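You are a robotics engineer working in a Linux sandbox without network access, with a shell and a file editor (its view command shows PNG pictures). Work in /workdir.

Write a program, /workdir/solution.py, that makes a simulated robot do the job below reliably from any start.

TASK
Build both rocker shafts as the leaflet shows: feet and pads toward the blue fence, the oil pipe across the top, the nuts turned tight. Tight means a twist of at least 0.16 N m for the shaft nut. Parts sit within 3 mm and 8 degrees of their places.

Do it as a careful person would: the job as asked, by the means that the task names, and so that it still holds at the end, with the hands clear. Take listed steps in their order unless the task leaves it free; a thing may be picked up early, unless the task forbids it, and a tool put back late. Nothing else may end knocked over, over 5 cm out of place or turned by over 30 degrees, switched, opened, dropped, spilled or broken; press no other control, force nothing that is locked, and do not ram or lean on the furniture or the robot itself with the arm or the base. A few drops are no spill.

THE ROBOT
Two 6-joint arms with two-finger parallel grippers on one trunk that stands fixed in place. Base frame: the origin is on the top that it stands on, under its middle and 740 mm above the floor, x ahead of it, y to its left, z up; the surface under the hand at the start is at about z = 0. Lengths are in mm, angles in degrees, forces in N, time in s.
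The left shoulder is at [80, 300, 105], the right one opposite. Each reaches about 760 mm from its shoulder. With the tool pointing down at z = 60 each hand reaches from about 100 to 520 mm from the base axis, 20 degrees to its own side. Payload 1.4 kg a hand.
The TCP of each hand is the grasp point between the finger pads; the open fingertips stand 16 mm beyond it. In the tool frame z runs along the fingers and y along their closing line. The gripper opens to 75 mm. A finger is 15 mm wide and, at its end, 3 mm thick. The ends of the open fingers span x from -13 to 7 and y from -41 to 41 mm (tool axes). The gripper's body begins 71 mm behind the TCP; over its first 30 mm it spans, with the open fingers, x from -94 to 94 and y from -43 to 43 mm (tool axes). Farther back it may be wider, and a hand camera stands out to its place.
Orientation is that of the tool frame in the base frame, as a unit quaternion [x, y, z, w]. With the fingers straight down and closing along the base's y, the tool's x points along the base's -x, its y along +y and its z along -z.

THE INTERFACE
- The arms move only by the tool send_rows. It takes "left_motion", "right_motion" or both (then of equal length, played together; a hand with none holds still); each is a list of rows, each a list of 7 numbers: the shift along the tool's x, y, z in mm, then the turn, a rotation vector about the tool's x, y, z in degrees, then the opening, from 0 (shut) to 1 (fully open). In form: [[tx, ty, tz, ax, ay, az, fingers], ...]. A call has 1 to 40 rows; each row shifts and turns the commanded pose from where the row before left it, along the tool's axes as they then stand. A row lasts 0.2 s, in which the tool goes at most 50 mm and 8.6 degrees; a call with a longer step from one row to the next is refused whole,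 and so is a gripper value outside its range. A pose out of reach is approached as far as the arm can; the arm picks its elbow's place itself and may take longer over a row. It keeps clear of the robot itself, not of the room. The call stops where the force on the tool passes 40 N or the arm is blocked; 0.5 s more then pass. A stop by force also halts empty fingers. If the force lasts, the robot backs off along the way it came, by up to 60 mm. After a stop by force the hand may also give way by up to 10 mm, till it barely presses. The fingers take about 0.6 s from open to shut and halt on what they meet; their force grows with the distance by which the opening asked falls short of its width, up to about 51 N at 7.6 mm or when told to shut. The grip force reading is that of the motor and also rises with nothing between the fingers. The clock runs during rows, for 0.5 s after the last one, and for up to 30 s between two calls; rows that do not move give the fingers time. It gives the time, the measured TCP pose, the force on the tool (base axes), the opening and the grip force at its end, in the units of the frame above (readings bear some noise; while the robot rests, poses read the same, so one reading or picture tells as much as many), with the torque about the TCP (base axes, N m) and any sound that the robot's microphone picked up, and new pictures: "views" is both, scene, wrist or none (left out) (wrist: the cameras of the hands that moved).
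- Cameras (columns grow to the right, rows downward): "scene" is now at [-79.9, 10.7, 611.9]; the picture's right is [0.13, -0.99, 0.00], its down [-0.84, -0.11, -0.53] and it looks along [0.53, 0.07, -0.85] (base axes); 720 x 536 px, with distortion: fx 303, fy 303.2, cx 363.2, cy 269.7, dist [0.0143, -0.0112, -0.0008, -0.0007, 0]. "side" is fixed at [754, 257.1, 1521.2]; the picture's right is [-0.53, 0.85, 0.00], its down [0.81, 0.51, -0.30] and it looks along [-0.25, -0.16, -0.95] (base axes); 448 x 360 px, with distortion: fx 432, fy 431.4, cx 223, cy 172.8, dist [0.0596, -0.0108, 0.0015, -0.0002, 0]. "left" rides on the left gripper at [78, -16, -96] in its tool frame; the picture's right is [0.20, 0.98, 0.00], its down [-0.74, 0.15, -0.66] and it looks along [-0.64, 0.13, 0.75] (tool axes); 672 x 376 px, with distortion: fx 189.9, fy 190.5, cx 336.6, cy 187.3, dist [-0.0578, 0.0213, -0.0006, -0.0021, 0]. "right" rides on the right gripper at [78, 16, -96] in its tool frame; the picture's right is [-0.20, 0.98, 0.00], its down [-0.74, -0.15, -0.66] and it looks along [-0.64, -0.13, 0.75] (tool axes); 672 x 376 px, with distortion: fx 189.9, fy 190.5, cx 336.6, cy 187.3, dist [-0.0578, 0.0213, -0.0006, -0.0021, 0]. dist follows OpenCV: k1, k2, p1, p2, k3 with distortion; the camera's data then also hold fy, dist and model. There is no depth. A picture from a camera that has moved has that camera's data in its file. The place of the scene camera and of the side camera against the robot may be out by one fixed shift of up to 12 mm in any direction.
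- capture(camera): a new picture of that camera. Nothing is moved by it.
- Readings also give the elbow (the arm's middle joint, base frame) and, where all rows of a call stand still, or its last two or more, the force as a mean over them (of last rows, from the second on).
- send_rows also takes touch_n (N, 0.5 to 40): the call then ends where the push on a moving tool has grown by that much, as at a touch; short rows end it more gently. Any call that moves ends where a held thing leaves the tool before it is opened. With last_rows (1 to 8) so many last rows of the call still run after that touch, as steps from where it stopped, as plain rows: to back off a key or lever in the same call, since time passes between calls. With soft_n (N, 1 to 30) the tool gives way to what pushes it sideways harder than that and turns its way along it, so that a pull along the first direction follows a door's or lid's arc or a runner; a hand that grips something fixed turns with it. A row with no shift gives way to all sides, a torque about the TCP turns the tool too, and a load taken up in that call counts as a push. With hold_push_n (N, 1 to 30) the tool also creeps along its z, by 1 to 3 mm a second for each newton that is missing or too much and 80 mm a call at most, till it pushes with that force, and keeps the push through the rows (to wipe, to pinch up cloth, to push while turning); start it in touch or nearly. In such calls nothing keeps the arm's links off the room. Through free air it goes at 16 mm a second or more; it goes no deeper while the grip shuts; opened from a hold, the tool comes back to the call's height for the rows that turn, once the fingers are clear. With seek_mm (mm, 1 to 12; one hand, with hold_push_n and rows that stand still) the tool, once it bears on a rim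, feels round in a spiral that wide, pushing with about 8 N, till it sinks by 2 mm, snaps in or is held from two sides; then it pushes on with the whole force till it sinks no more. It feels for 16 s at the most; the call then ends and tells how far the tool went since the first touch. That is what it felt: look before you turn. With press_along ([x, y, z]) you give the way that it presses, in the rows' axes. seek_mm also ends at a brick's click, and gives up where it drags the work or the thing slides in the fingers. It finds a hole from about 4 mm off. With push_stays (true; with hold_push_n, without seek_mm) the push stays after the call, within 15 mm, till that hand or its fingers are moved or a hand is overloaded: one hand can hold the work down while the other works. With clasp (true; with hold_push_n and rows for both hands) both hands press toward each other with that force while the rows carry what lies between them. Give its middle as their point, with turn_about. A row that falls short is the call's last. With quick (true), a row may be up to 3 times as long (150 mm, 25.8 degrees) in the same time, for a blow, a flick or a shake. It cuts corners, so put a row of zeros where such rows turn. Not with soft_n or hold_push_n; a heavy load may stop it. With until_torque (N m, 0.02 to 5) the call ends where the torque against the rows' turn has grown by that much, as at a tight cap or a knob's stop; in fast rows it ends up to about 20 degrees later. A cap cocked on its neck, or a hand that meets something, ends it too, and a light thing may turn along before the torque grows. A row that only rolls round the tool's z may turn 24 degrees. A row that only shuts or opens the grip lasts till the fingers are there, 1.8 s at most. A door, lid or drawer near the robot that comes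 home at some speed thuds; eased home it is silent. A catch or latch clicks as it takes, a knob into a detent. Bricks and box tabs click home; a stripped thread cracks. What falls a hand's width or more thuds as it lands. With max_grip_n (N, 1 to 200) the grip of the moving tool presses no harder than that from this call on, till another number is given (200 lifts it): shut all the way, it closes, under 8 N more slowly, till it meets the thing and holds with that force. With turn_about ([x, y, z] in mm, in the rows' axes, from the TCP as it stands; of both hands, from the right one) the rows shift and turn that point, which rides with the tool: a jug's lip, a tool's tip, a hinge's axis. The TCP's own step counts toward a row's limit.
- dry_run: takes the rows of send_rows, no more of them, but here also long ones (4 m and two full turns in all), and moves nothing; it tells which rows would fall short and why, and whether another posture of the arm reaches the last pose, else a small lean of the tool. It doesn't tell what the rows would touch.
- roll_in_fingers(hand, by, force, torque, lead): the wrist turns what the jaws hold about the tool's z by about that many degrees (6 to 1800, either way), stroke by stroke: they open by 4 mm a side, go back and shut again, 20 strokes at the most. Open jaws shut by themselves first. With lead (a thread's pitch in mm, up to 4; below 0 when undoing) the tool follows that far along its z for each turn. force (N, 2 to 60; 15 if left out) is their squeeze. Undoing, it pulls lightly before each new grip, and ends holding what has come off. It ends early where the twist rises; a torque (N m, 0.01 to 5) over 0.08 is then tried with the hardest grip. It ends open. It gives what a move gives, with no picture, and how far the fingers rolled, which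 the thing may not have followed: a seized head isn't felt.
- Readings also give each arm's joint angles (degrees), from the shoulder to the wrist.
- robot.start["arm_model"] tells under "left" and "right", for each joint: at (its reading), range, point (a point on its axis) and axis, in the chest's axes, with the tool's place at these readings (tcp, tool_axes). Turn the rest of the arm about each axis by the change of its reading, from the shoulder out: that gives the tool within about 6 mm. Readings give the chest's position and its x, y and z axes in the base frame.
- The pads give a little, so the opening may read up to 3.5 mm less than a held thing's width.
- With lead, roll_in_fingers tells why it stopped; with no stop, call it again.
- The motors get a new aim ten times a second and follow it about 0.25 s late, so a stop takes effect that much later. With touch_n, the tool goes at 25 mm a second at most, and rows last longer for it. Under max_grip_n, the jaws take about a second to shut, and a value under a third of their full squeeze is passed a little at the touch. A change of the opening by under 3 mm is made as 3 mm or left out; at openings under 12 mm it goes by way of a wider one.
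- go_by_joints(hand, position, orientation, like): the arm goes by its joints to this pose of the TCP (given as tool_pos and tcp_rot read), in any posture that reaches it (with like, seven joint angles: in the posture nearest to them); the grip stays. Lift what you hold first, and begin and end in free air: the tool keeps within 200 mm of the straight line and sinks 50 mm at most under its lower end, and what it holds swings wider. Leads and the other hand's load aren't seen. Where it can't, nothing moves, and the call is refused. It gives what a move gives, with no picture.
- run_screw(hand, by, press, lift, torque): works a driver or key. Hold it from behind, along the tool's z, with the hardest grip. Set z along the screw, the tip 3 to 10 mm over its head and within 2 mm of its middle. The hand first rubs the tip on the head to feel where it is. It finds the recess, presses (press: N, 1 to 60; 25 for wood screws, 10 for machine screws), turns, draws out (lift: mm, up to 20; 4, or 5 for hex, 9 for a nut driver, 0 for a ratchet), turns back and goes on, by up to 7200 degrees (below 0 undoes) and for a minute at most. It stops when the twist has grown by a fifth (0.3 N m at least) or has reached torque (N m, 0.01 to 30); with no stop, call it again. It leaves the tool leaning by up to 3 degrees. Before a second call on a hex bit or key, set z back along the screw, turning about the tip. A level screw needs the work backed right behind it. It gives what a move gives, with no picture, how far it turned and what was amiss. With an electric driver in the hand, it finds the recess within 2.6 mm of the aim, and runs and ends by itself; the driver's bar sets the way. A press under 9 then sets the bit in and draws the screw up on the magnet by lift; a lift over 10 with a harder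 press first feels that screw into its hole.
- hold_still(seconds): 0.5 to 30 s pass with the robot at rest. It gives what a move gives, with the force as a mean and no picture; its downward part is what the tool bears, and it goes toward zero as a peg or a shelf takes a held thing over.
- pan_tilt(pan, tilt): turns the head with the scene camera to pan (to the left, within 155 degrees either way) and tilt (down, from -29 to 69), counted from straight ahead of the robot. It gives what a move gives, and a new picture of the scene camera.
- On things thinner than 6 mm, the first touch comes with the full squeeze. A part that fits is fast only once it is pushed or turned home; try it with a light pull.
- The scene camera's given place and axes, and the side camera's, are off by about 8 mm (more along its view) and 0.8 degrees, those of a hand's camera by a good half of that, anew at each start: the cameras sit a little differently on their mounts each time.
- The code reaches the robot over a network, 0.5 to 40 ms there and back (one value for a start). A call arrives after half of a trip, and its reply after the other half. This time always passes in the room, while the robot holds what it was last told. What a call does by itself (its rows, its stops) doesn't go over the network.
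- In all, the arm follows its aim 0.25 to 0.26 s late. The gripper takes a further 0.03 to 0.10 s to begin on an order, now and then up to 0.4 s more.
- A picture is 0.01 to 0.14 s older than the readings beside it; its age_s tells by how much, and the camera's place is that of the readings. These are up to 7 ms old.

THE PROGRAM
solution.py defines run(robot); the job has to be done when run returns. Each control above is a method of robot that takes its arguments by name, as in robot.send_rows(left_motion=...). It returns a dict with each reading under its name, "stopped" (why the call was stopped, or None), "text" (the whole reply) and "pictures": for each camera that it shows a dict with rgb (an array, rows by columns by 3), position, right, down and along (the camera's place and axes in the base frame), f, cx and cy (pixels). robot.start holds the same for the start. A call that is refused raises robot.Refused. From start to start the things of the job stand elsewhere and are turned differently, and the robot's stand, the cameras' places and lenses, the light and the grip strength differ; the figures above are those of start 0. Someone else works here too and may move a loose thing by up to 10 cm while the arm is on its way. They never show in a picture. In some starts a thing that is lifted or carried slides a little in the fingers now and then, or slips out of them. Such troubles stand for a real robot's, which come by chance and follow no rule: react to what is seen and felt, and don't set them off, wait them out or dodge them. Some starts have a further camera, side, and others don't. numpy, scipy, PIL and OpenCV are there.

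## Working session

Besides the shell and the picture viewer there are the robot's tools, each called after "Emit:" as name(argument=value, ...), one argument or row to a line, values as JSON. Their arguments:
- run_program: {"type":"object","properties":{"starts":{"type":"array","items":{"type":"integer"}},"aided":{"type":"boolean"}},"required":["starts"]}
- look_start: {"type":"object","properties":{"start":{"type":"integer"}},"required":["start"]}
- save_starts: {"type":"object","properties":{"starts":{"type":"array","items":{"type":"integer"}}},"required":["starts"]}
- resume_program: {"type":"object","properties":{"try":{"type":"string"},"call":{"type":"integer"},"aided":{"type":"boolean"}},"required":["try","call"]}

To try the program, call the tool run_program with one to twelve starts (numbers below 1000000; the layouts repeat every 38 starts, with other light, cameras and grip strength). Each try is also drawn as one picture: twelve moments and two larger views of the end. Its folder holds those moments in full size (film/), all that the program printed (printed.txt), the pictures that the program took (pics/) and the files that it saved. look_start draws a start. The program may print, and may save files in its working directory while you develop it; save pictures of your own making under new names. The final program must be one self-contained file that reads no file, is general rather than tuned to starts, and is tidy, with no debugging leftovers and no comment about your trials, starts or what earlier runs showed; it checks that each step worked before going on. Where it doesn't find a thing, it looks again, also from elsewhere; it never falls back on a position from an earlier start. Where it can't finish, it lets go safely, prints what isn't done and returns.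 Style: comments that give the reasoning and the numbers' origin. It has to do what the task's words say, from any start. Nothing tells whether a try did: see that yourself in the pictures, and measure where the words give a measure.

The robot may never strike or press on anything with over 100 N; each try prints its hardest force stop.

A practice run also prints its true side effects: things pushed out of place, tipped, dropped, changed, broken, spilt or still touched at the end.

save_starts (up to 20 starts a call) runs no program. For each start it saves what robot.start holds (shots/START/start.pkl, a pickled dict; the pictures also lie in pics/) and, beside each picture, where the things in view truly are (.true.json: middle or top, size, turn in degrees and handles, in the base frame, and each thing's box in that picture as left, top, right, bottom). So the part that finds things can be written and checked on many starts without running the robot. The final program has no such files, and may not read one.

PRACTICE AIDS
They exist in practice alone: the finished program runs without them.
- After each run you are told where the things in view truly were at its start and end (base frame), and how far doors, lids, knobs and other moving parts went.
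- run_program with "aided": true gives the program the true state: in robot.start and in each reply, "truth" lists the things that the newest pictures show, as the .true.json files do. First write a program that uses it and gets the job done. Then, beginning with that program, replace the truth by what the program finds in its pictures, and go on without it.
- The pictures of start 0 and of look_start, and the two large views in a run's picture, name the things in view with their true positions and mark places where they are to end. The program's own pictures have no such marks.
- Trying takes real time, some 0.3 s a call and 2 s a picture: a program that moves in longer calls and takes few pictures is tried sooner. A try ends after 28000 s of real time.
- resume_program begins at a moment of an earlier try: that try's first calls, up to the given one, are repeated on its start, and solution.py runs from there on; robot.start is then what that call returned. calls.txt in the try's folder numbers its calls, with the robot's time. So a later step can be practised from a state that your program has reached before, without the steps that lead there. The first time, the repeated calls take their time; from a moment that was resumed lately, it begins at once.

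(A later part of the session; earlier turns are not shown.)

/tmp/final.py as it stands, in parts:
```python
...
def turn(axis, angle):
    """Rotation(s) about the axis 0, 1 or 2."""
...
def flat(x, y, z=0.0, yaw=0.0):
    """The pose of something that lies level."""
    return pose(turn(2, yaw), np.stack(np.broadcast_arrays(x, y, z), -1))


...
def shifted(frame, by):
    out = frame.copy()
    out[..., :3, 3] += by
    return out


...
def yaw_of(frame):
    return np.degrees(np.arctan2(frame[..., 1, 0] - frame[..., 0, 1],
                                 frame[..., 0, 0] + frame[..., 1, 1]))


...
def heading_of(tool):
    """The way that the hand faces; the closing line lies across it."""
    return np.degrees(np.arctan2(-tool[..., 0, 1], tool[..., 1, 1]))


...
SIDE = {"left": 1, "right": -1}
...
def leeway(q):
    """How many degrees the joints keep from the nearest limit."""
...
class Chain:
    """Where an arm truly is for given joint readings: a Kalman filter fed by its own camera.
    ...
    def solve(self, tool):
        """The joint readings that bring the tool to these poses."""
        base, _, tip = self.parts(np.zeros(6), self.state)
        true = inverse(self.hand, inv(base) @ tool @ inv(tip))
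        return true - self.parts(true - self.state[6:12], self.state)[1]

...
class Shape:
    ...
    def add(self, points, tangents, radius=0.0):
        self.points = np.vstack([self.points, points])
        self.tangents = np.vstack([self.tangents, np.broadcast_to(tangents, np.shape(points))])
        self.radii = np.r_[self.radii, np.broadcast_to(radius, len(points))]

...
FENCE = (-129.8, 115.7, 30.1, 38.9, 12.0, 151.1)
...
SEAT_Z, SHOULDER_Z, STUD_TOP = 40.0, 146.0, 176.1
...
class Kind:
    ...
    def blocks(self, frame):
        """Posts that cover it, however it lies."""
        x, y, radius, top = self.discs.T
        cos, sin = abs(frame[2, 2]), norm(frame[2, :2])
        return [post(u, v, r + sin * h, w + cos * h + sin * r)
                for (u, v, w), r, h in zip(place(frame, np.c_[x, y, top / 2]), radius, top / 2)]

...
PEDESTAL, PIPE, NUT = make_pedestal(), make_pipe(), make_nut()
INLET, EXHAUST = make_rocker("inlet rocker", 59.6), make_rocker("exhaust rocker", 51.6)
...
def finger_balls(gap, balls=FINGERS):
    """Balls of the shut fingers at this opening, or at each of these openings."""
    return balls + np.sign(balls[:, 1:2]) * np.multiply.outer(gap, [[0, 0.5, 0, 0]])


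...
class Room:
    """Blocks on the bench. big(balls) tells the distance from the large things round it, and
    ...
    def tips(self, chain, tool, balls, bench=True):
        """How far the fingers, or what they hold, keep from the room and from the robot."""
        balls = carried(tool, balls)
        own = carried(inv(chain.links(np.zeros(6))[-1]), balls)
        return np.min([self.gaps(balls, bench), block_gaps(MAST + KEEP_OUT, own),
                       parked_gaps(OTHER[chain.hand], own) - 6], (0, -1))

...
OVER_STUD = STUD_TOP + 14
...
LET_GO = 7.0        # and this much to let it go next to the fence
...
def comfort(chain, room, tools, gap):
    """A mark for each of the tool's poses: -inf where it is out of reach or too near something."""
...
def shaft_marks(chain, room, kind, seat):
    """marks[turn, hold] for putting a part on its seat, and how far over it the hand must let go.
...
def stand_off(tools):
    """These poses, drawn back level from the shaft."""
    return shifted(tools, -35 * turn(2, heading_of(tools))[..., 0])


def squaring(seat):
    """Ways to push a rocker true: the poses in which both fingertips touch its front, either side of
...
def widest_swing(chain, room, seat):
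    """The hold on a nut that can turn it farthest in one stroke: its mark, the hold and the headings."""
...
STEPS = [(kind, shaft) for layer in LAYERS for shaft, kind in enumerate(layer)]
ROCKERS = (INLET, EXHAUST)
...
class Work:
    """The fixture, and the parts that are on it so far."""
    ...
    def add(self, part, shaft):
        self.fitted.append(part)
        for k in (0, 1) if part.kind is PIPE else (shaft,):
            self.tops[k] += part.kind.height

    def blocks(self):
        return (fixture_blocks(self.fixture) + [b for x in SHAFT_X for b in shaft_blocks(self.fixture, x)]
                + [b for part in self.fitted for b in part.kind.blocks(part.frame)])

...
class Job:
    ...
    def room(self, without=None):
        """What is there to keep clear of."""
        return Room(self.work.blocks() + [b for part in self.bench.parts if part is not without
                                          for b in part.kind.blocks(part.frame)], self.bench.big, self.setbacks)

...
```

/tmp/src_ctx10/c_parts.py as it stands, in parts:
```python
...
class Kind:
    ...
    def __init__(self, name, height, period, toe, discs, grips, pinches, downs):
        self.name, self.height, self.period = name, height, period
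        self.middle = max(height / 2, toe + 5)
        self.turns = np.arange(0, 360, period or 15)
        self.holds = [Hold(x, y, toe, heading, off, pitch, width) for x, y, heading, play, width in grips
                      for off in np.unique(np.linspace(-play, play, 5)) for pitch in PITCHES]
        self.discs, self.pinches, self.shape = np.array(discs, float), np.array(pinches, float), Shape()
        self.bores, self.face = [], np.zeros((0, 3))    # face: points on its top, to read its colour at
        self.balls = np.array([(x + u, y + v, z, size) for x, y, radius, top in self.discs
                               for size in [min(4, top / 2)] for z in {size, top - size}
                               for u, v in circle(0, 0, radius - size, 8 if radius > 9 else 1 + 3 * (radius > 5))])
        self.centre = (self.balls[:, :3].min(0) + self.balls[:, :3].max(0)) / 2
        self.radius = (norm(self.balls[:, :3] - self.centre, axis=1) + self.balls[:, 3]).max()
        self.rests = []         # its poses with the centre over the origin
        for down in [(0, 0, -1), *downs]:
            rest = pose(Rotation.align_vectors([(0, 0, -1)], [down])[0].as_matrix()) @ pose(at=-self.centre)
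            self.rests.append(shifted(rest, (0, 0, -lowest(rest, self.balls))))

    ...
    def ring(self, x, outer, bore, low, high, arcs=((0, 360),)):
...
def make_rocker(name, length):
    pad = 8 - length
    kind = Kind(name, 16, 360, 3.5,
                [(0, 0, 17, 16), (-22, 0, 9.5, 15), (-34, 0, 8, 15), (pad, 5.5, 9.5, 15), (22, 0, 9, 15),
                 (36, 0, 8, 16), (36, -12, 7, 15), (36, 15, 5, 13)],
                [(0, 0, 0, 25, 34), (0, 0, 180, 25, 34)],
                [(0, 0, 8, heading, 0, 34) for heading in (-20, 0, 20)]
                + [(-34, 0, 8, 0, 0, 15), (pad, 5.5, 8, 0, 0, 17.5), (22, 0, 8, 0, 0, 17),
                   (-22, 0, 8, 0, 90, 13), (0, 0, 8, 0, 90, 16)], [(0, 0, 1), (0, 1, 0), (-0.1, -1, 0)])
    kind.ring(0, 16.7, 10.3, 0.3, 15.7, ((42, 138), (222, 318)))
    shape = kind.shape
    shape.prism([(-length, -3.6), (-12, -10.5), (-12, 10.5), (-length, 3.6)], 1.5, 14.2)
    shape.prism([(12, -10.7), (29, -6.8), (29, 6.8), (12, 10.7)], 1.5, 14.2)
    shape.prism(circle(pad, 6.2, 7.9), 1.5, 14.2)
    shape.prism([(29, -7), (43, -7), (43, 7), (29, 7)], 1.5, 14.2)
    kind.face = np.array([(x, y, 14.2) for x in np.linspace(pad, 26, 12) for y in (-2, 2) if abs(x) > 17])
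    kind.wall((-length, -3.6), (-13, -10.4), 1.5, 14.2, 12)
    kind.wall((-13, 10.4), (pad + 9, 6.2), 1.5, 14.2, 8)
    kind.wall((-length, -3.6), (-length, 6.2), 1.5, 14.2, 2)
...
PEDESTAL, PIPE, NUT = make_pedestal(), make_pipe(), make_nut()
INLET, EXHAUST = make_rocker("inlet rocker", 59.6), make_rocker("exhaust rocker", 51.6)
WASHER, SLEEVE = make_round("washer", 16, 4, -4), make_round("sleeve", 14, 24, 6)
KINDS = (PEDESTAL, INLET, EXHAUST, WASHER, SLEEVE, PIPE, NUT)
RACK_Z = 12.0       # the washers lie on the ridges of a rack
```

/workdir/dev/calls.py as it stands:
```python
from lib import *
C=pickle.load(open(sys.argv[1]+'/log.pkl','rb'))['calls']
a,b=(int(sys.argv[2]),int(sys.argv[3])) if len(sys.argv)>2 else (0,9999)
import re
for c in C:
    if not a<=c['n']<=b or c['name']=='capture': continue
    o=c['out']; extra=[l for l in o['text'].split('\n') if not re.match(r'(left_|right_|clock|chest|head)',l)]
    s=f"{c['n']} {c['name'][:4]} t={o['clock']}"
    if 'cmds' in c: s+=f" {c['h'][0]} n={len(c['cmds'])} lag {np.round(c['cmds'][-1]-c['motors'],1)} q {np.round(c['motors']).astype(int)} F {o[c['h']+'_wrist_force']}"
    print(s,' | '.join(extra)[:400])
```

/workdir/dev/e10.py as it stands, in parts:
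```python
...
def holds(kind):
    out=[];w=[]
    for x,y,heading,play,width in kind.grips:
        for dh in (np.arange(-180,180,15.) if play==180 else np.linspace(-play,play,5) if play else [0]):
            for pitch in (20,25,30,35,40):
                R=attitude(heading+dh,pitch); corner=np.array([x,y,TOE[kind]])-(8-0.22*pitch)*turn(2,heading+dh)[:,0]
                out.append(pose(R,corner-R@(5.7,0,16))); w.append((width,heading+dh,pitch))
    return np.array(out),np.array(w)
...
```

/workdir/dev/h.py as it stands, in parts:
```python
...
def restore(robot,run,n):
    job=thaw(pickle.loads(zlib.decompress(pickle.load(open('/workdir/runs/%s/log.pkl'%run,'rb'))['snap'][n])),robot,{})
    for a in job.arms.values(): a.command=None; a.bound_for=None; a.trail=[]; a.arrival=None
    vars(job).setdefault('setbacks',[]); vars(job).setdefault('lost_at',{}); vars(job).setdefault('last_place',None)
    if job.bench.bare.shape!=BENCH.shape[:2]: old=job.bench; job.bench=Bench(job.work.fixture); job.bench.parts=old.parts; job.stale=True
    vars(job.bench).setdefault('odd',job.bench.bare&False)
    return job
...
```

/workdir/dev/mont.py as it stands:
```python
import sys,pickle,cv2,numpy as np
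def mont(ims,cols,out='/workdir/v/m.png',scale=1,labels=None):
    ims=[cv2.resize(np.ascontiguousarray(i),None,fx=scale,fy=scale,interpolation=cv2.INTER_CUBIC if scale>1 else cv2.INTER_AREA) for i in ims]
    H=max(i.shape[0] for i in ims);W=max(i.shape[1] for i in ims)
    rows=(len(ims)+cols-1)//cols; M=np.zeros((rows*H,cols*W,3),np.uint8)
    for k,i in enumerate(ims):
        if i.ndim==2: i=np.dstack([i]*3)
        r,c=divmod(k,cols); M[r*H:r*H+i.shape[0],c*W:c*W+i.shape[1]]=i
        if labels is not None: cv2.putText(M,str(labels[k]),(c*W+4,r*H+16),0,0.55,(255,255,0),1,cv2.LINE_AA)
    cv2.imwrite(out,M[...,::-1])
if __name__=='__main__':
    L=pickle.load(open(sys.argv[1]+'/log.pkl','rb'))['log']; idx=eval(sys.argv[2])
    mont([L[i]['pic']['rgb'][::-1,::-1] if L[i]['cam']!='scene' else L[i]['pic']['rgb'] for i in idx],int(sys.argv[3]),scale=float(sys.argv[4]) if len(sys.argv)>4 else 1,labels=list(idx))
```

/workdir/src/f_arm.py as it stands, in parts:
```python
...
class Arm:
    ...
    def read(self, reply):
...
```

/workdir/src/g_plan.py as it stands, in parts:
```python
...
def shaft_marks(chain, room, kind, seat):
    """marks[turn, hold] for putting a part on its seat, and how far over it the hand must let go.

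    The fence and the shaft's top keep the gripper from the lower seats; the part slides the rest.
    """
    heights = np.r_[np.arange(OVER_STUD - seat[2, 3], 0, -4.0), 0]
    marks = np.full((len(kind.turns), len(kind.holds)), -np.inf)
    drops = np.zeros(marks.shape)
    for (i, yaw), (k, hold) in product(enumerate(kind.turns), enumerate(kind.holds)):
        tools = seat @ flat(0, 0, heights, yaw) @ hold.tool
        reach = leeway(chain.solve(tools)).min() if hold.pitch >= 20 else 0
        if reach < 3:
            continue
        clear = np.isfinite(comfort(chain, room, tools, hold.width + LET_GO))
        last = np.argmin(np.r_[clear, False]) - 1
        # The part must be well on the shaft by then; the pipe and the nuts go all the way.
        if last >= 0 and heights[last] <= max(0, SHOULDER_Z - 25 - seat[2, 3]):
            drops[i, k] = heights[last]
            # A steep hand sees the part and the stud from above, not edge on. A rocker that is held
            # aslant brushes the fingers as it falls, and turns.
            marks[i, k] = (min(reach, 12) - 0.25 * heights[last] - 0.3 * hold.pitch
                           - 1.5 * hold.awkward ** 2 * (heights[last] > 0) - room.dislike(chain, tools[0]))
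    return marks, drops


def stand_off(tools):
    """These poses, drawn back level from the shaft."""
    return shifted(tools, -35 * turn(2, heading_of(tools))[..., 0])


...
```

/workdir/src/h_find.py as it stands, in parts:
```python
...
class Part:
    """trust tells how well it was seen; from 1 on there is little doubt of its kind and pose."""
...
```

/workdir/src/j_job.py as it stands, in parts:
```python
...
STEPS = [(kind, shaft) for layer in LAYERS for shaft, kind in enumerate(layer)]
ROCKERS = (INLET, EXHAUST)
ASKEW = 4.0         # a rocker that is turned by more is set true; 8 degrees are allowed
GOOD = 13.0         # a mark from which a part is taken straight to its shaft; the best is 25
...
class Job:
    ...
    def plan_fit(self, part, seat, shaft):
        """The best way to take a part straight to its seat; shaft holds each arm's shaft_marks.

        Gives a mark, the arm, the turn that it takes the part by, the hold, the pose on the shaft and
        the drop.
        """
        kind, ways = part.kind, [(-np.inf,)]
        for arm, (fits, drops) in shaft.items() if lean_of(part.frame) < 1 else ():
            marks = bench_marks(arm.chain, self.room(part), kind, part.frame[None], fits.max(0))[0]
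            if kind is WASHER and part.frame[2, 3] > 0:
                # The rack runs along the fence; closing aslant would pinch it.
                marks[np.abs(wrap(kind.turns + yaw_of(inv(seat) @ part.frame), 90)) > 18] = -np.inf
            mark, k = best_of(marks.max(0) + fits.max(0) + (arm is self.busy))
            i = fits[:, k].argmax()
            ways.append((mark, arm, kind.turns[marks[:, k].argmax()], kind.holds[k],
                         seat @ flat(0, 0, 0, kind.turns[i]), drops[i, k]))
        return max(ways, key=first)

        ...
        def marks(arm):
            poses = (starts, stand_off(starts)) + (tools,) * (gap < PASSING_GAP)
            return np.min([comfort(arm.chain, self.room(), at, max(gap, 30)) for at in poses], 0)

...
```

```bash
cd /workdir/dev; export OMP_NUM_THREADS=1; cat > t42.py <<'EOF'
from lib import *
J=pickle.load(open('jobs.pkl','rb'))
fx=[flat(x,y,0,yaw) for x,y,yaw in ((360,251,-90),(350,230,-90),(345,150,-90),(320,105,-90),(365,50,-90),(305,0,-90),(445,340,-135),(379,130,-135),(440,205,-135),(360,-253,-90),(350,-143,-90))]
for f in fx:
  for off in (-8,0):
    ch={h:Chain(h) for h in SIDE}
    for c in ch.values(): c.state[9]=off
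    w=Work(f); out=[]
    for kind,s in STEPS:
        seat=w.seat(kind,s); room=Room(w.blocks())
        b=max(((m.max(),d.ravel()[m.argmax()],h) for h,c in ch.items() for m,d in [shaft_marks(c,room,kind,seat)]))
        t='%s%d:%.0f'%(kind.name[:3],s,b[0])
        if kind is NUT: t+='/%.0f'%max(widest_swing(c,room,seat)[0] for c in ch.values())
        if kind in ROCKERS:
            T,S,g=squaring(seat); w2=Room(w.blocks()+kind.blocks(seat))
            t+='/%.0f'%max(np.min([comfort(c,w2,at,max(g,30)) for at in (S,stand_off(S))],0).max() for c in ch.values())
        out.append(t); w.add(Part(kind,seat),s)
    print(f[:2,3],round(yaw_of(f)),off,' '.join(out),flush=True)
EOF
time python t42.py
```

```text
[360. 251.] -90 -8 ped0:-10 ped1:-10 was0:-6 was1:-6 inl0:-inf/-inf exh1:-13/25 sle0:2 sle1:2 inl0:-inf/24 exh1:0/24 was0:2 was1:3 ped0:3 ped1:3 pip0:3 nut0:3/26 nut1:3/27
[360. 251.] -90 0 ped0:-8 ped1:-8 was0:-4 was1:-4 inl0:-17/18 exh1:-13/25 sle0:3 sle1:3 inl0:-5/24 exh1:3/25 was0:4 was1:4 ped0:6 ped1:6 pip0:3 nut0:4/29 nut1:6/29
[350. 230.] -90 -8 ped0:-10 ped1:-10 was0:-6 was1:-6 inl0:-inf/-inf exh1:-13/25 sle0:2 sle1:2 inl0:-inf/23 exh1:2/25 was0:0 was1:3 ped0:3 ped1:3 pip0:3 nut0:2/26 nut1:3/27
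[350. 230.] -90 0 ped0:-8 ped1:-8 was0:-4 was1:-4 inl0:-20/14 exh1:-12/25 sle0:3 sle1:3 inl0:-7/24 exh1:3/25 was0:4 was1:4 ped0:6 ped1:5 pip0:4 nut0:4/29 nut1:6/29
[345. 150.] -90 -8 ped0:-10 ped1:-10 was0:-6 was1:-6 inl0:-13/16 exh1:-12/25 sle0:2 sle1:2 inl0:-2/24 exh1:3/25 was0:3 was1:4 ped0:3 ped1:3 pip0:3 nut0:3/26 nut1:3/26
[345. 150.] -90 0 ped0:-8 ped1:-8 was0:-4 was1:-6 inl0:-13/20 exh1:-11/25 sle0:3 sle1:2 inl0:3/24 exh1:3/25 was0:4 was1:4 ped0:6 ped1:4 pip0:6 nut0:6/29 nut1:5/29
[320. 105.] -90 -8 ped0:-10 ped1:-10 was0:-6 was1:-6 inl0:-13/21 exh1:-12/25 sle0:2 sle1:2 inl0:1/24 exh1:3/25 was0:3 was1:4 ped0:3 ped1:2 pip0:3 nut0:3/26 nut1:3/25
[320. 105.] -90 0 ped0:-8 ped1:-10 was0:-4 was1:-6 inl0:-12/22 exh1:-10/25 sle0:3 sle1:2 inl0:3/25 exh1:3/25 was0:4 was1:4 ped0:5 ped1:4 pip0:6 nut0:6/29 nut1:4/29
[365.  50.] -90 -8 ped0:-10 ped1:-10 was0:-6 was1:-6 inl0:-13/25 exh1:-12/25 sle0:2 sle1:2 inl0:2/25 exh1:3/25 was0:4 was1:3 ped0:3 ped1:2 pip0:3 nut0:3/26 nut1:3/26
[365.  50.] -90 0 ped0:-8 ped1:-10 was0:-5 was1:-6 inl0:-11/25 exh1:-11/25 sle0:2 sle1:2 inl0:3/25 exh1:3/25 was0:4 was1:4 ped0:4 ped1:3 pip0:5 nut0:5/29 nut1:4/27
[305.   0.] -90 -8 ped0:-10 ped1:-10 was0:-6 was1:-6 inl0:-12/25 exh1:-12/25 sle0:2 sle1:2 inl0:3/25 exh1:3/25 was0:4 was1:4 ped0:2 ped1:2 pip0:3 nut0:3/26 nut1:3/26
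[305.   0.] -90 0 ped0:-9 ped1:-9 was0:-6 was1:-6 inl0:-10/25 exh1:-10/25 sle0:2 sle1:2 inl0:3/25 exh1:3/25 was0:4 was1:4 ped0:4 ped1:4 pip0:5 nut0:5/29 nut1:5/29
[445. 340.] -135 -8 ped0:-10 ped1:-10 was0:-6 was1:-6 inl0:-13/25 exh1:-12/25 sle0:1 sle1:2 inl0:3/25 exh1:3/25 was0:3 was1:4 ped0:-2 ped1:2 pip0:3 nut0:2/23 nut1:3/27
[445. 340.] -135 0 ped0:-10 ped1:-9 was0:-6 was1:-6 inl0:-13/25 exh1:-10/25 sle0:2 sle1:2 inl0:3/25 exh1:3/25 was0:4 was1:5 ped0:1 ped1:4 pip0:5 nut0:3/25 nut1:5/29
[379. 130.] -135 -8 ped0:-10 ped1:-10 was0:-6 was1:-6 inl0:-13/25 exh1:-12/22 sle0:2 sle1:2 inl0:2/25 exh1:0/25 was0:3 was1:2 ped0:3 ped1:3 pip0:3 nut0:3/24 nut1:3/26
[379. 130.] -135 0 ped0:-8 ped1:-8 was0:-6 was1:-4 inl0:-13/25 exh1:-12/24 sle0:2 sle1:2 inl0:3/25 exh1:2/25 was0:4 was1:4 ped0:4 ped1:5 pip0:5 nut0:4/28 nut1:4/29
[440. 205.] -135 -8 ped0:-10 ped1:-10 was0:-6 was1:-6 inl0:-13/25 exh1:-13/24 sle0:2 sle1:2 inl0:2/25 exh1:1/25 was0:3 was1:3 ped0:2 ped1:3 pip0:3 nut0:3/23 nut1:3/26
[440. 205.] -135 0 ped0:-10 ped1:-8 was0:-6 was1:-5 inl0:-13/25 exh1:-13/25 sle0:2 sle1:2 inl0:3/25 exh1:3/25 was0:4 was1:4 ped0:3 ped1:4 pip0:5 nut0:4/26 nut1:5/29
[ 360. -253.] -90 -8 ped0:-10 ped1:-10 was0:-6 was1:-6 inl0:-13/25 exh1:-inf/-inf sle0:2 sle1:2 inl0:0/24 exh1:-inf/24 was0:3 was1:2 ped0:3 ped1:3 pip0:3 nut0:3/27 nut1:3/26
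[ 360. -253.] -90 0 ped0:-8 ped1:-8 was0:-4 was1:-4 inl0:-13/25 exh1:-16/18 sle0:3 sle1:3 inl0:3/25 exh1:-5/24 was0:4 was1:4 ped0:6 ped1:6 pip0:3 nut0:6/29 nut1:4/29
[ 350. -143.] -90 -8 ped0:-10 ped1:-10 was0:-6 was1:-6 inl0:-12/25 exh1:-13/20 sle0:2 sle1:2 inl0:3/25 exh1:-1/24 was0:4 was1:3 ped0:3 ped1:3 pip0:3 nut0:3/26 nut1:3/26
[ 350. -143.] -90 0 ped0:-8 ped1:-8 was0:-6 was1:-4 inl0:-11/25 exh1:-13/21 sle0:2 sle1:3 inl0:3/25 exh1:3/24 was0:4 was1:4 ped0:4 ped1:6 pip0:6 nut0:4/28 nut1:6/29
real	2m53.325s
user	2m51.628s
sys	0m0.122s
```

```bash
cd /workdir/dev; export OMP_NUM_THREADS=1; cat > t40.py <<'EOF'
from lib import *
exec(compile(open('h.py').read(),'h.py','exec'))
j=restore(None,'036_start189',197)
kind=INLET; seat=j.work.seat(kind,0); room=j.room()
heights = np.r_[np.arange(OVER_STUD - seat[2, 3], 0, -4.0), 0]
chain=j.arms['left'].chain
print(OVER_STUD,STUD_TOP,SHOULDER_Z,FENCE,heights[::4])
for yaw in (0,-4,-8,-12,8):
  for k in (47,49,57,58,59):
    hold=kind.holds[k]
    tools = seat @ flat(0, 0, heights, yaw) @ hold.tool
    q=chain.solve(tools); lw=leeway(q)
    bulk=room.bulk(chain,q); tips=room.tips(chain,tools,finger_balls(hold.width+LET_GO),bench=False)
    print(yaw,k,'pitch',hold.pitch,'head %.0f'%heading_of(tools[0]),'lw',lw[::4],'bulk',bulk[::4].round(),'tips',tips[::4].round())
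for z in (0,40):
  s=shifted(seat,(0,0,z))
  T,S,g=squaring(s); w2=Room(j.work.blocks()+kind.blocks(s))
  for nm,at in (('T',T),('S',S),('off',stand_off(S))):
    q=chain.solve(at); print(z,nm,'lw',leeway(q),'bulk',w2.bulk(chain,q),'tips',w2.tips(chain,at,finger_balls(g),bench=False))
  print(q)
EOF
python t40.py
```

```text
190.1 176.1 146.0 (-129.8, 115.7, 30.1, 38.9, 12.0, 151.1) [124.1 108.1  92.1  76.1  60.1  44.1  28.1  12.1   0. ]
0 47 pitch 40 head -65 lw [-4.  -0.1  3.7  7.4 11.  14.7 18.3 21.9 24.6] bulk [93. 79. 65. 52. 40. 28. 15.  3. -3.] tips [24. 15. 14.  6.  5.  4.  3.  3.  2.]
0 49 pitch 48 head -65 lw [-2.8  1.   4.7  8.4 12.  15.6 19.2 22.8 24. ] bulk [90. 77. 64. 53. 42. 32. 21. 11.  2.] tips [24. 15. 14.  6.  5.  5.  5.  5.  5.]
0 57 pitch 40 head 65 lw [ 0.2  4.   7.7 11.4 15.1 18.7 22.3 26.  25.7] bulk [46. 32. 21. 14. 12. 10.  9.  3. -3.] tips [24. 15. 14.  6.  5.  4.  3.  3.  2.]
0 58 pitch 45 head 65 lw [ 1.8  5.6  9.3 12.9 16.6 20.2 23.9 25.3 24.5] bulk [36. 24. 16. 13. 12.  9.  9.  8. -1.] tips [24. 15. 14.  6.  5.  5.  5.  5.  5.]
0 59 pitch 48 head 65 lw [ 2.7  6.4 10.1 13.8 17.4 21.  24.7 24.6 23.8] bulk [31. 20. 14. 13. 10. 10. 10. 10.  2.] tips [24. 15. 14.  6.  5.  5.  5.  5.  5.]
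-4 47 pitch 40 head -69 lw [-7.8 -3.9 -0.1  3.6  7.3 11.  14.6 18.2 20.9] bulk [93. 79. 65. 52. 40. 28. 15.  3. -3.] tips [24. 15. 14.  6.  5.  4. -0. -0. -0.]
-4 49 pitch 48 head -69 lw [-7.8 -4.  -0.2  3.5  7.1 10.7 14.3 17.9 20.6] bulk [90. 77. 64. 53. 42. 32. 20. 11.  2.] tips [24. 15. 13.  6.  5.  5.  2.  2.  2.]
-4 57 pitch 40 head 61 lw [ 3.8  7.6 11.3 15.  18.6 22.3 25.9 26.1 25.2] bulk [50. 38. 28. 22. 21. 19. 15.  3. -3.] tips [24. 15. 14.  6.  5.  4.  3.  3.  2.]
-4 58 pitch 45 head 61 lw [ 6.1  9.9 13.5 17.2 20.8 24.5 26.  24.7 23.9] bulk [42. 31. 24. 22. 20. 18. 18.  8. -1.] tips [24. 15. 14.  6.  5.  5.  5.  5.  5.]
-4 59 pitch 48 head 61 lw [ 7.5 11.2 14.8 18.5 22.1 25.8 25.1 24.  23.2] bulk [37. 28. 23. 22. 19. 19. 19. 11.  2.] tips [24. 15. 14.  6.  5.  5.  5.  5.  5.]
-8 47 pitch 40 head -73 lw [-11.7  -7.7  -3.9  -0.1   3.6   7.2  10.8  14.4  17.1] bulk [93. 79. 65. 52. 40. 28. 15.  3. -3.] tips [24. 15. 14.  6.  5.  3. -2. -4. -4.]
-8 49 pitch 48 head -73 lw [-12.8  -8.9  -5.1  -1.4   2.3   5.9   9.4  13.   15.7] bulk [90. 77. 64. 53. 42. 29. 16.  8.  2.] tips [24. 15. 13.  6.  5.  2. -3. -3. -3.]
-8 57 pitch 40 head 57 lw [ 7.3 11.1 14.7 18.4 22.  25.7 26.9 25.6 24.7] bulk [56. 45. 36. 31. 30. 27. 15.  3. -3.] tips [24. 15. 14.  7.  5.  4.  4.  3.  3.]
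-8 58 pitch 45 head 57 lw [10.3 14.  17.6 21.3 24.9 26.8 25.4 24.2 23.4] bulk [48. 39. 33. 31. 29. 27. 19.  8. -1.] tips [24. 15. 14.  7.  6.  5.  5.  5.  5.]
-8 59 pitch 48 head 57 lw [12.1 15.7 19.4 23.  26.6 25.9 24.5 23.4 22.7] bulk [44. 36. 31. 31. 28. 27. 21. 11.  2.] tips [24. 15. 14.  6.  6.  6.  6.  6.  6.]
-12 47 pitch 40 head -77 lw [-15.6 -11.6  -7.6  -3.9  -0.2   3.5   7.1  10.7  13.3] bulk [93. 79. 65. 52. 40. 28. 15.  3. -3.] tips [24. 15. 13.  6.  5.  1. -3. -5. -5.]
-12 49 pitch 48 head -77 lw [-17.7 -13.7  -9.9  -6.1  -2.5   1.1   4.7   8.2  10.9] bulk [90. 77. 64. 53. 42. 27. 13.  3.  1.] tips [24. 15. 13.  6.  5.  1. -5. -5. -7.]
-12 57 pitch 40 head 53 lw [10.6 14.3 18.  21.6 25.3 28.  26.4 25.1 24.3] bulk [62. 52. 44. 40. 39. 28. 15.  3. -3.] tips [24. 15. 14.  7.  6.  5.  4.  4.  3.]
-12 58 pitch 45 head 53 lw [14.2 17.8 21.5 25.1 27.9 26.3 24.9 23.7 22.9] bulk [55. 47. 41. 40. 37. 30. 19.  8. -1.] tips [24. 15. 14.  7.  6.  6.  6.  6.  6.]
-12 59 pitch 48 head 53 lw [16.4 20.  23.6 27.3 26.9 25.3 24.  22.8 22.1] bulk [51. 44. 40. 40. 37. 32. 21. 11.  2.] tips [24. 15. 15.  7.  6.  6.  6.  6.  6.]
8 47 pitch 40 head -57 lw [ 3.5  7.3 11.  14.6 18.3 21.9 25.5 25.7 24.8] bulk [93. 79. 65. 52. 40. 28. 15.  3. -3.] tips [24. 15. 14.  7.  5.  4.  4.  3.  3.]
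8 49 pitch 48 head -57 lw [ 6.9 10.6 14.3 17.9 21.6 25.2 24.7 23.6 22.8] bulk [90. 77. 64. 53. 42. 32. 21. 11.  2.] tips [24. 15. 14.  6.  6.  6.  6.  6.  6.]
8 57 pitch 40 head 73 lw [-7.5 -3.5  0.3  4.   7.7 11.3 15.  18.6 21.3] bulk [39. 23.  9. -3. -5. -7. -9. -9. -9.] tips [24. 15. 14.  6.  5.  3. -2. -4. -4.]
8 58 pitch 45 head 73 lw [-7.2 -3.3  0.5  4.2  7.8 11.4 15.  18.6 21.4] bulk [28. 13.  0. -5. -5. -9. -9. -9. -9.] tips [24. 15. 13.  6.  5.  3. -3. -3. -3.]
8 59 pitch 48 head 73 lw [-7.2 -3.4  0.4  4.   7.7 11.3 14.9 18.5 21.2] bulk [21.  7. -3. -5. -7. -8. -8. -8. -8.] tips [24. 15. 13.  6.  5.  2. -3. -3. -3.]
0 T lw [23.9 21.6 19.3 17.1 15.1 13.2 11.4] bulk [-9.7 -6.4 -2.9  3.1  8.1 15.2 23.5] tips [-0.6 -0.2  0.   0.2 -0.4 -1.1 -1.3]
0 S lw [21.4 19.1 16.9 14.7 12.6 10.6  8.7] bulk [-7.2 -0.3  3.8 10.3 18.  26.3 35.2] tips [7.3 7.4 7.5 7.6 7.7 7.9 8.1]
0 off lw [14.2 12.   9.8  7.5  5.3  3.1  0.8] bulk [14.1 23.4 32.8 42.  44.6 45.7 48.6] tips [26.2 32.9 37.2 37.5 37.7 38.  38.2]
[[  3.3 -15.  128.   49.5   1.2   2.6]
 [  3.5 -19.6 132.8  44.5   1.5   2.7]
 [  3.8 -24.3 137.6  39.3   1.9   2.7]
 [  4.  -28.9 142.4  34.1   2.3   2.7]
 [  4.3 -33.5 147.3  28.9   2.7   2.7]
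 [  4.7 -38.  152.2  23.5   3.2   2.7]
 [  5.  -42.6 157.1  18.2   3.8   2.6]]
40 T lw [27.6 25.2 22.8 20.4 18.2 16.  13.9] bulk [23.9 26.8 30.1 32.9 36.4 40.3 45. ] tips [-0.6 -0.2  0.   0.2 -0.4 -1.1 -1.3]
40 S lw [25.2 22.8 20.4 18.1 15.8 13.7 11.5] bulk [29.1 32.6 36.6 40.9 45.1 49.4 54.4] tips [7.3 7.4 7.5 7.6 7.7 7.9 8.1]
40 off lw [18.2 16.  13.8 11.5  9.2  6.9  4.6] bulk [43.8 50.1 56.6 52.6 47.6 44.6 43.3] tips [35.3 36.2 37.2 37.5 37.7 38.  38.2]
[[  3.3 -15.6 119.3  58.8   1.2   2.6]
 [  3.5 -20.3 124.1  53.8   1.5   2.7]
 [  3.8 -25.  128.9  48.8   1.9   2.7]
 [  4.  -29.7 133.7  43.7   2.3   2.7]
 [  4.3 -34.4 138.5  38.5   2.7   2.7]
 [  4.6 -39.  143.4  33.3   3.2   2.7]
 [  5.  -43.8 148.3  28.2   3.8   2.6]]
```

```bash
cd /workdir/dev; ./px <<'EOF'
sub('src/c_parts.py','''KINDS = (PEDESTAL, INLET, EXHAUST, WASHER, SLEEVE, PIPE, NUT)
''','''KINDS = (PEDESTAL, INLET, EXHAUST, WASHER, SLEEVE, PIPE, NUT)
ROCKERS = (INLET, EXHAUST)
''')
sub('src/j_job.py','''ROCKERS = (INLET, EXHAUST)
''','')
sub('src/c_parts.py','''        self.turns = np.arange(0, 360, period or 15)
''','''        self.turns = np.arange(0, 360, period or 15)
        self.seatings = dict.fromkeys(self.turns, 0)    # the yaws in which it may go on, and their cost
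''')
sub('src/c_parts.py','''    kind.ring(0, 16.7, 10.3, 0.3, 15.7, ((42, 138), (222, 318)))
''','''    # Straight ahead of an arm the wrist may lack a few degrees; then it goes on askew and is set true.
    kind.seatings = {yaw: 2.5 * abs(yaw) for yaw in range(-9, 10, 3)}
    kind.ring(0, 16.7, 10.3, 0.3, 15.7, ((42, 138), (222, 318)))
''')
sub('src/g_plan.py','''marks[turn, hold] for putting a part''','''marks[seating, hold] for putting a part''')
sub('src/g_plan.py','''    marks = np.full((len(kind.turns), len(kind.holds)), -np.inf)
    drops = np.zeros(marks.shape)
    for (i, yaw), (k, hold) in product(enumerate(kind.turns), enumerate(kind.holds)):''','''    marks = np.full((len(kind.seatings), len(kind.holds)), -np.inf)
    drops = np.zeros(marks.shape)
    for (i, yaw), (k, hold) in product(enumerate(kind.seatings), enumerate(kind.holds)):''')
sub('src/g_plan.py','''(min(reach, 12) - 0.25 * heights[last] - 0.3 * hold.pitch
''','''(min(reach, 12) - 0.25 * heights[last] - 0.3 * hold.pitch - kind.seatings[yaw]
''')
sub('src/j_job.py','''seat @ flat(0, 0, 0, kind.turns[i]), drops''','''seat @ flat(0, 0, 0, list(kind.seatings)[i]), drops''')
sub('src/g_plan.py','''    """These poses, drawn back level from the shaft."""
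    return shifted(tools, -35 * turn(2, heading_of(tools))[..., 0])''','''    """These poses, drawn back from the shaft, and a little up so that the arm needn't fold as far."""
    return shifted(tools, (0, 0, 10) - 28 * turn(2, heading_of(tools))[..., 0])''')
EOF
grep -E "examine|TROUBLE|plan |shift|SNAP|survey|lookout|chosen" ../runs/036_start201/notes.txt | cut -c1-170 | head -130
```

```text
  38 p16  survey [('ped', 4, 3, 4), ('inl', 0, 0, 2), ('exh', 2, 1, 2), ('pip', 0, 0, 1), ('nut', 3, 0, 2)]
  38 p16  lookout left 0.11 837.81
  42 p17  survey [('ped', 4, 3, 4), ('inl', 1, 1, 2), ('exh', 2, 1, 2), ('pip', 0, 0, 1), ('nut', 3, 1, 2)]
  42 p17  lookout left 0.15 592.59
  44 p18  survey [('ped', 4, 3, 4), ('inl', 1, 1, 2), ('nut', 3, 1, 2)]
  44 p18  lookout left 0.10 519.25
  46 p19  survey [('ped', 4, 3, 4), ('inl', 1, 1, 2)]
  46 p19  lookout left 0.10 609.25
  48 p20  survey [('ped', 4, 3, 4), ('inl', 1, 1, 2)]
  48 p20  lookout left 0.09 451.80
  50 p21  survey [('ped', 4, 3, 4), ('inl', 2, 1, 2)]
  50 p21  lookout left 0.25 579.54
  52 p22  survey [('inl', 2, 1, 2)]
  52 p22  lookout left 0.11 494.09
  54 p23  survey [('inl', 2, 1, 2)]
  54 p23  lookout left 0.05 563.23
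  56 p24  survey [('inl', 2, 1, 2)]
  56 p24  lookout left 0.05 374.34
  58 p25  survey [('inl', 2, 1, 2)]
  58 p25  lookout left 0.06 290.60
  60 p26  survey [('inl', 2, 1, 2), ('sle', 2, 1, 2)]
  60 p26  lookout left 0.05 469.68
  62 p27  survey [('inl', 2, 1, 2), ('sle', 2, 1, 2)]
  62 p27  lookout left 0.05 533.29
  64 p28  survey [('inl', 2, 1, 2)]
  64 p28  lookout left 0.05 452.17
  66 p29  survey [('inl', 2, 1, 2)]
  66 p29  lookout left 0.05 359.12
  68 p30  SNAP 68 0 clock [211.1]
  68 p30  plan pedestal [None, None, None, None]
  68 p30    shift 17.41 right [133.6 -21.5] lean 0.00 tool [-0.1 -0.  -1. ] at [-0.  -1.4 20.9] skew [-0. -0. -0.] gap 54.00 to [349.8 -46.5   0. ] lean 0.00
  84 p32  lookout right 1.35 0.00
  86 p33  lookout right 1.26 99.17
  88 p34  examine pedestal [353.9 -44.5   0. ] 49.11 at [351.3 -47.7   0. ] lean 0.00 yaw -69.96 [7. 0. 0.]
  88 p34  plan pedestal [22, None, None, None]
  88 p34    chosen 22.27 left [351.3 -47.7] pitch 40 heading 95.00 to [496.3 375.3] -135.42 drop 42.10
 117 p39  lookout left 0.75 90.46
 120 p40  SNAP 120 1 clock [318.5]
 120 p40  plan pedestal [None, None, None]
 120 p40    shift 20.36 left [274.4 332. ] lean 0.00 tool [ 0.1  0.  -1. ] at [-0.  -1.3 20.9] skew [-0.  -0.  -0.2] gap 54.00 to [362.3 -37.3   0. ] lean 0.00
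 133 p42  lookout left 1.46 0.00
 135 p43  lookout left 1.18 339.45
 137 p44  examine pedestal [358.8 -44.4   0. ] 53.06 at [362.9 -38.3   0. ] lean 0.00 yaw 153.00 [7.3 0.  0. ]
 137 p44  plan pedestal [26, None, None]
 137 p44    chosen 25.88 left [362.9 -38.3] pitch 35 heading 90.00 to [403.7 284. ] -135.42 drop 46.10
 159 p49  lookout left 0.87 333.14
 162 p50  SNAP 162 2 clock [409.9]
 162 p50  plan washer [26, 26, 26, 26]
 162 p50    chosen 26.00 left [386.5 141.9] pitch 30 heading -0.00 to [496.3 375.3] -15.42 drop 36.10
 185 p55  lookout left 0.85 0.00
 187 p56  SNAP 187 3 clock [451.5]
 187 p56  plan washer [26, 26, 26]
 187 p56    chosen 26.00 left [255.7   9.6] pitch 25 heading -0.00 to [403.7 284. ] -30.42 drop 40.10
 207 p61  lookout left 0.84 0.00
 209 p62  SNAP 209 4 clock [489.8]
 209 p62  plan inlet rocker [21]
 209 p62    chosen 21.25 left [313.8 664.7] pitch 35 heading 155.00 to [496.3 375.3] -135.42 drop 24.10
 236 p67  lookout left 0.84 338.97
 246 p69  lookout left 0.85 454.33
 249 p70  SNAP 249 5 clock [556.0]
 249 p70  plan exhaust rocker [15, None]
 249 p70    chosen 15.40 left [411.3 484.2] pitch 20 heading 167.50 to [403.7 284. ] -135.42 drop 48.10
 273 p75  lookout left 0.93 168.69
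 276 p76  SNAP 276 6 clock [601.0]
 276 p76  plan sleeve [26, None]
 276 p76    chosen 26.00 left [355.9 384.6] pitch 30 heading -0.00 to [496.3 375.3] -15.42 drop 4.10
 302 p81  lookout left 0.91 0.00
 304 p82  SNAP 304 7 clock [643.5]
 304 p82  plan sleeve [None]
 304 p82    shift 20.39 right [159.7 221.7] lean 0.00 tool [-0.6  0.  -0.8] at [ 3.  -5.1 20.1] skew [-0.1  0.2  0.6] gap 48.00 to [ 347.9 -116.4    0. ] lean 0.00
 325 p84  lookout right 1.22 0.00
 327 p85  lookout right 1.16 290.60
 329 p86  examine sleeve [ 351.3 -114.6    0. ] 42.19 at [ 350.9 -116.9   -0. ] lean 0.00 yaw 105.00 [7.4 0.  0. ]
 329 p86  plan sleeve [25]
 329 p86    chosen 25.00 left [ 350.9 -116.9] pitch 25 heading -0.00 to [403.7 284. ] -30.42 drop 8.10
 353 p91  lookout left 0.87 0.00
 355 p92  SNAP 355 8 clock [746.2]
 355 p92  survey [('inl', 1, 0, 1)]
 355 p92  lookout left 0.05 289.91
 357 p93  survey [('inl', 1, 0, 1)]
 357 p93  lookout left 0.05 372.29
 359 p94  survey [('inl', 1, 0, 1)]
 359 p94  lookout left 0.06 580.29
 361 p95  survey [('inl', 2, 0, 1)]
 361 p95  lookout left 0.01 586.57
 363 p96  survey [('inl', 2, 0, 1)]
 363 p96  lookout left 0.03 578.86
 365 p97  survey [('inl', 2, 0, 1)]
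 365 p97  lookout left 0.01 371.47
 367 p98  survey [('inl', 2, 0, 1)]
 367 p98  lookout left 0.01 855.43
 369 p99  survey [('inl', 2, 0, 1)]
 369 p99  lookout left 0.01 140.76
 371 p100 survey [('inl', 2, 0, 1)]
 371 p100 lookout left 0.01 747.17
 373 p101 survey [('inl', 2, 0, 1)]
 373 p101 lookout left 0.01 488.52
 375 p102 survey [('inl', 2, 0, 1)]
 375 p102 lookout left 0.01 128.68
 377 p103 survey [('inl', 2, 0, 1)]
 377 p103 lookout left 0.02 565.46
 379 p104 survey [('inl', 1, 0, 1)]
 379 p104 lookout left 0.03 783.40
 381 p105 survey [('inl', 1, 0, 1)]
 381 p105 lookout left 0.04 267.10
 383 p106 plan inlet rocker [22]
 383 p106   chosen 21.68 left [348.4 595.8] pitch 30 heading 155.00 to [496.3 375.3] -135.42 drop 0.00
 386 p107 TROUBLE the inlet rocker isn't where it was
 403 p112 lookout left 0.78 379.42
 407 p113 lookout left 1.15 197.07
 409 p114 examine inlet rocker [300.  501.7   0. ] 8.00
 409 p114 lookout left 1.07 500.06
 411 p115 lookout left 1.10 172.35
 413 p116 examine inlet rocker [215.4 734.6   0. ] 8.00
 413 p116 lookout left 1.29 0.00
 414 p117 lookout left 1.21 87.65
 416 p118 examine inlet rocker [167.7 685.6   0. ] 8.00
 416 p118 lookout left 1.04 232.60
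 418 p119 lookout left 1.11 178.86
 420 p120 examine inlet rocker [264.4 776.1   0. ] 8.00
 420 p120 lookout left 1.21 89.85
 422 p121 lookout left 1.19 177.55
 424 p122 examine inlet rocker [236.7 703.3   0. ] 8.00
 424 p122 lookout left 0.56 440.48
 426 p123 lookout left 0.44 198.95
 428 p124 examine inlet rocker [457.2 350.8  11.7] 21.47 at [591.8 485.4  12.2] lean 0.00 yaw -54.71 [5.2 0.  2.7]
 428 p124 lookout left 0.54 464.76
 430 p125 lookout left 0.52 267.91
 432 p126 examine inlet rocker [428.7 322.7  11.7] 8.00
 432 p126 survey [('inl', 0, 0, 1)]
```

```bash
cd /workdir/dev; export OMP_NUM_THREADS=1; grep -E "found" ../runs/036_start201/notes.txt | head -34| cut -c1-330; grep -E "examine|TROUBLE|plan |shift|SNAP|chosen" ../runs/036_start201/notes.txt | cut -c1-140 | tail -n +46 | head -40; ls ../runs/036_start201 ../runs/036_start201/film; cat sh.py
```

```text
  15 p6     found was(253,11)1.22 ped(139,-37)1.22 was(297,54)1.21 was(342,97)1.18 ped(274,332)1.16 was(386,141)1.13 sle(159,221)1.09 ped(522,201)0.96 exh(411,484)0.93 was(342,450)0.93 sle(354,383)0.93 nut(661,358)0.57 nut(634,542)0.50 exh(600,499)0.46
  15 p6     found was(253,20)1.22 was(298,63)1.22 ped(139,-28)1.22 was(342,107)1.17 ped(275,342)1.16 was(386,150)1.12 sle(159,231)1.08 ped(523,211)0.94 exh(412,494)0.92 sle(355,393)0.88 was(343,460)0.82 exh(602,510)0.64 nut(662,369)0.59 nut(636,554)0.47
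  15 p6     found was(251,3)1.22 ped(136,-44)1.21 was(295,47)1.21 was(339,90)1.18 ped(271,325)1.17 was(384,133)1.14 sle(156,214)1.10 ped(520,194)0.91 nut(658,351)0.49
  15 p6     found ped(133,-21)1.25 was(291,70)1.22 was(247,27)1.22 was(335,113)1.18 ped(269,348)1.17 was(380,156)1.13 ped(204,452)1.11 sle(153,237)1.05 ped(516,216)0.95 sle(349,399)0.86 nut(419,458)0.71
  15 p6     found was(242,-1)1.24 was(285,42)1.24 ped(128,-49)1.21 was(329,85)1.19
  15 p6     found ped(133,-21)1.24 was(291,70)1.22 was(247,27)1.21 was(335,113)1.18 ped(269,347)1.16 was(380,156)1.13 sle(153,237)1.09 ped(516,216)0.95 exh(406,500)0.94 was(338,465)0.91 sle(349,399)0.87 exh(595,515)0.76 nut(628,557)0.47
  15 p6     found was(285,42)1.24 was(242,-1)1.23 ped(128,-49)1.21 was(329,85)1.19
  22 p9     found was(386,143)0.96 exh(600,499)0.77
  24 p10    found
  26 p11    found ped(274,332)1.26 sle(355,384)1.22 exh(600,499)1.13 sle(159,221)1.03 nut(633,542)0.88
  34 p14    found sle(160,219)1.02 ped(273,331)0.94
  36 p15    found sle(355,383)0.91 ped(209,437)0.62 was(330,435)0.52
  38 p16    found ped(275,331)0.99
  42 p17    found nut(635,548)1.12 exh(601,504)1.10 inl(348,595)1.05
  44 p18    found pip(288,479)1.43 exh(413,481)1.01 ped(211,433)0.97
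  46 p19    found exh(602,501)1.28 nut(636,545)1.19 nut(663,358)1.14 nut(761,582)0.47
  48 p20    found ped(210,436)1.24 was(232,514)1.05
  50 p21    found inl(313,664)1.13 pip(279,485)1.04
  52 p22    found ped(523,202)1.22
  54 p23    found exh(412,482)1.22 pip(284,479)1.12 ped(208,433)0.96
  56 p24    found ped(274,332)1.26 ped(209,437)1.17 sle(355,384)1.09 was(341,453)0.98 exh(411,485)0.96
  58 p25    found sle(356,384)1.00 ped(274,332)0.89 exh(600,498)0.79 sle(159,222)0.77
  60 p26    found ped(275,331)1.22 ped(522,201)1.10 ped(210,436)1.06 sle(355,382)0.97 was(339,451)0.92 exh(411,480)0.85
  62 p27    found ped(523,201)1.26
  64 p28    found was(386,141)1.39 was(298,54)1.24 sle(159,221)1.22 was(254,11)1.10 was(343,98)0.86
  66 p29    found ped(523,201)1.24
  68 p30    found pip(283,483)1.59 exh(411,484)1.29 exh(601,499)1.23 nut(635,543)0.92
  88 p34    found was(300,54)1.34 was(344,97)1.27 ped(350,-47)1.24 was(388,140)1.10 was(256,11)0.77
  88 p34    found ped(351,-48)1.26
 137 p44    found was(255,9)1.37 ped(362,-37)1.31 was(387,138)1.16
 137 p44    found ped(363,-38)1.28
 329 p86    found sle(351,-116)1.29 was(301,55)0.98
 329 p86    found was(345,97)1.21 sle(350,-116)1.19 was(301,55)0.90
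 357 p93    found exh(600,499)1.13 nut(633,542)0.86
 468 p144 examine inlet rocker [315.7 846.5   0. ] 8.00
 472 p146 examine inlet rocker [342.6 813.7   0. ] 8.00
 476 p148 examine inlet rocker [ 88.3 699.3   0. ] 8.00
 480 p150 examine inlet rocker [230.2 846.7   0. ] 8.00
 508 p164 TROUBLE no inlet rocker is in sight
 530 p171 examine inlet rocker [295.  507.5   0. ] 8.00
 534 p173 examine inlet rocker [216.6 726.8   0. ] 8.00
 538 p175 examine inlet rocker [281.7 438.3   0. ] 8.00
 542 p177 examine inlet rocker [158.8 662.7   0. ] 8.00
 546 p179 examine inlet rocker [270.3 789.    0. ] 8.00
 550 p181 examine inlet rocker [457.2 350.8  11.7] 42.60 at [592.5 501.3   4.3] lean 6.81 yaw 133.29 [ 8.1 10.   3.3]
 554 p183 examine inlet rocker [428.7 322.7  11.7] 8.00
 586 p199 examine inlet rocker [332.1 809.3   0. ] 8.00
 590 p201 examine inlet rocker [277.7 742.3   0. ] 8.00
 594 p203 examine inlet rocker [156.5 726.1   0. ] 8.00
 598 p205 examine inlet rocker [ 78.6 620.5   0. ] 8.00
 602 p207 examine inlet rocker [ 91.7 672.1   0. ] 8.00
 631 p221 TROUBLE no inlet rocker is in sight
 653 p228 examine inlet rocker [323.3 505.    0. ] 8.00
 657 p230 examine inlet rocker [215.4 734.6   0. ] 8.00
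 660 p232 examine inlet rocker [163.6 683.2   0. ] 17.29 at [194.1 670.3  19.4] lean 94.28 yaw -136.36 [5.7 0.  0. ]
 660 p232 plan inlet rocker [None]
 660 p232   shift 8.06 left [194.1 670.3] lean 94.28 tool [-0.1  0.1 -1. ] at [ 1.3 -9.9  8.1] skew [-0.3 -0.1  0. ] gap 36.00 to [ 174.4 -1
 667 p234 TROUBLE the fingers missed the inlet rocker
 690 p241 examine inlet rocker [165.4 694.6   0. ] 8.00
 694 p243 examine inlet rocker [218.8 729.1   0. ] 8.00
 698 p245 examine inlet rocker [105.4 639.3   0. ] 8.00
 701 p247 examine inlet rocker [175.5 647.5   0. ] 16.25 at [168.2 646.6  19. ] lean 92.19 yaw -136.04 [5.7 0.  0. ]
 701 p247 plan inlet rocker [None]
 701 p247   shift 7.92 left [168.2 646.6] lean 92.19 tool [-0.5  0.  -0.8] at [ 5.4 -8.3  6.6] skew [-0.5 15.5 -0. ] gap 36.00 to [ 291.  -1
 707 p249 TROUBLE the inlet rocker isn't where it was
 730 p256 examine inlet rocker [141.8 680.3   0. ] 8.00
 734 p258 examine inlet rocker [ 72.8 631.7   0. ] 8.00
 738 p260 examine inlet rocker [106.8 598.6   0. ] 8.00
 742 p262 examine inlet rocker [ 71.2 711.2   0. ] 8.00
 745 p264 examine inlet rocker [113.3 655.    0. ] 8.00
 749 p266 examine inlet rocker [457.2 350.8  11.7] 31.80 at [587.7 502.    6.5] lean 6.12 yaw 133.67 [ 7.9 10.   1.5]
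 753 p268 examine inlet rocker [428.7 322.7  11.7] 8.00
 785 p284 examine inlet rocker [196.8 685.9   0. ] 8.00
 789 p286 examine inlet rocker [168.4 773.4   0. ] 8.00
../runs/036_start201:
calls.txt
film
film.png
log.pkl
notes.txt
pics
printed.txt
solution.py

../runs/036_start201/film:
00_0s.png
01_311s.png
02_1175s.png
03_1836s.png
04_1972s.png
05_2248s.png
06_2732s.png
07_3020s.png
08_3354s.png
09_3464s.png
10_3906s.png
11_4104s.png
# show logged pictures: sh.py run "[idx]" cols scale [crop]
from lib import *
L=pickle.load(open(sys.argv[1]+'/log.pkl','rb'))['log']
if len(sys.argv)<3: print([(i,l['tag']) for i,l in enumerate(L)]); sys.exit()
idx=eval(sys.argv[2]); sc=float(sys.argv[4]); x0,x1,y0,y1=eval(sys.argv[5]) if len(sys.argv)>5 else (0,720,0,536); ims=[]
for i in idx:
    l=L[i]; im=unpack(l)['pic']['rgb']; px=l.get('px',np.zeros((0,2)))
    if 'mask' in l: im=np.where(logview(l).mask[...,None]>0,im//2+np.array([50,0,0],np.uint8),im)
    if l['cam']!='scene': im=im[::-1,::-1]; px=np.array([671,375])-px
    ims.append(draw(im[y0:y1,x0:x1],px-[x0,y0],sc))
mont(ims,int(sys.argv[3]),labels=[f"{i} {L[i]['tag']}" for i in idx])
```

```bash
cd /workdir/dev; export OMP_NUM_THREADS=1; python sh.py ../runs/036_start201 "[2,3,5,17,19,21]" 2 1.1; python calls.py ../runs/036_start201 0 3 | head; ls ../runs/036_start201/pics | head
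```

```text
1 pan_ t=1.6 
2 pan_ t=4.3 
3 go_b t=5.2 
000_left.json
000_left.png
000_right.json
000_right.png
000_scene.json
000_scene.png
000_side.json
000_side.png
001_scene.json
001_scene.png
```

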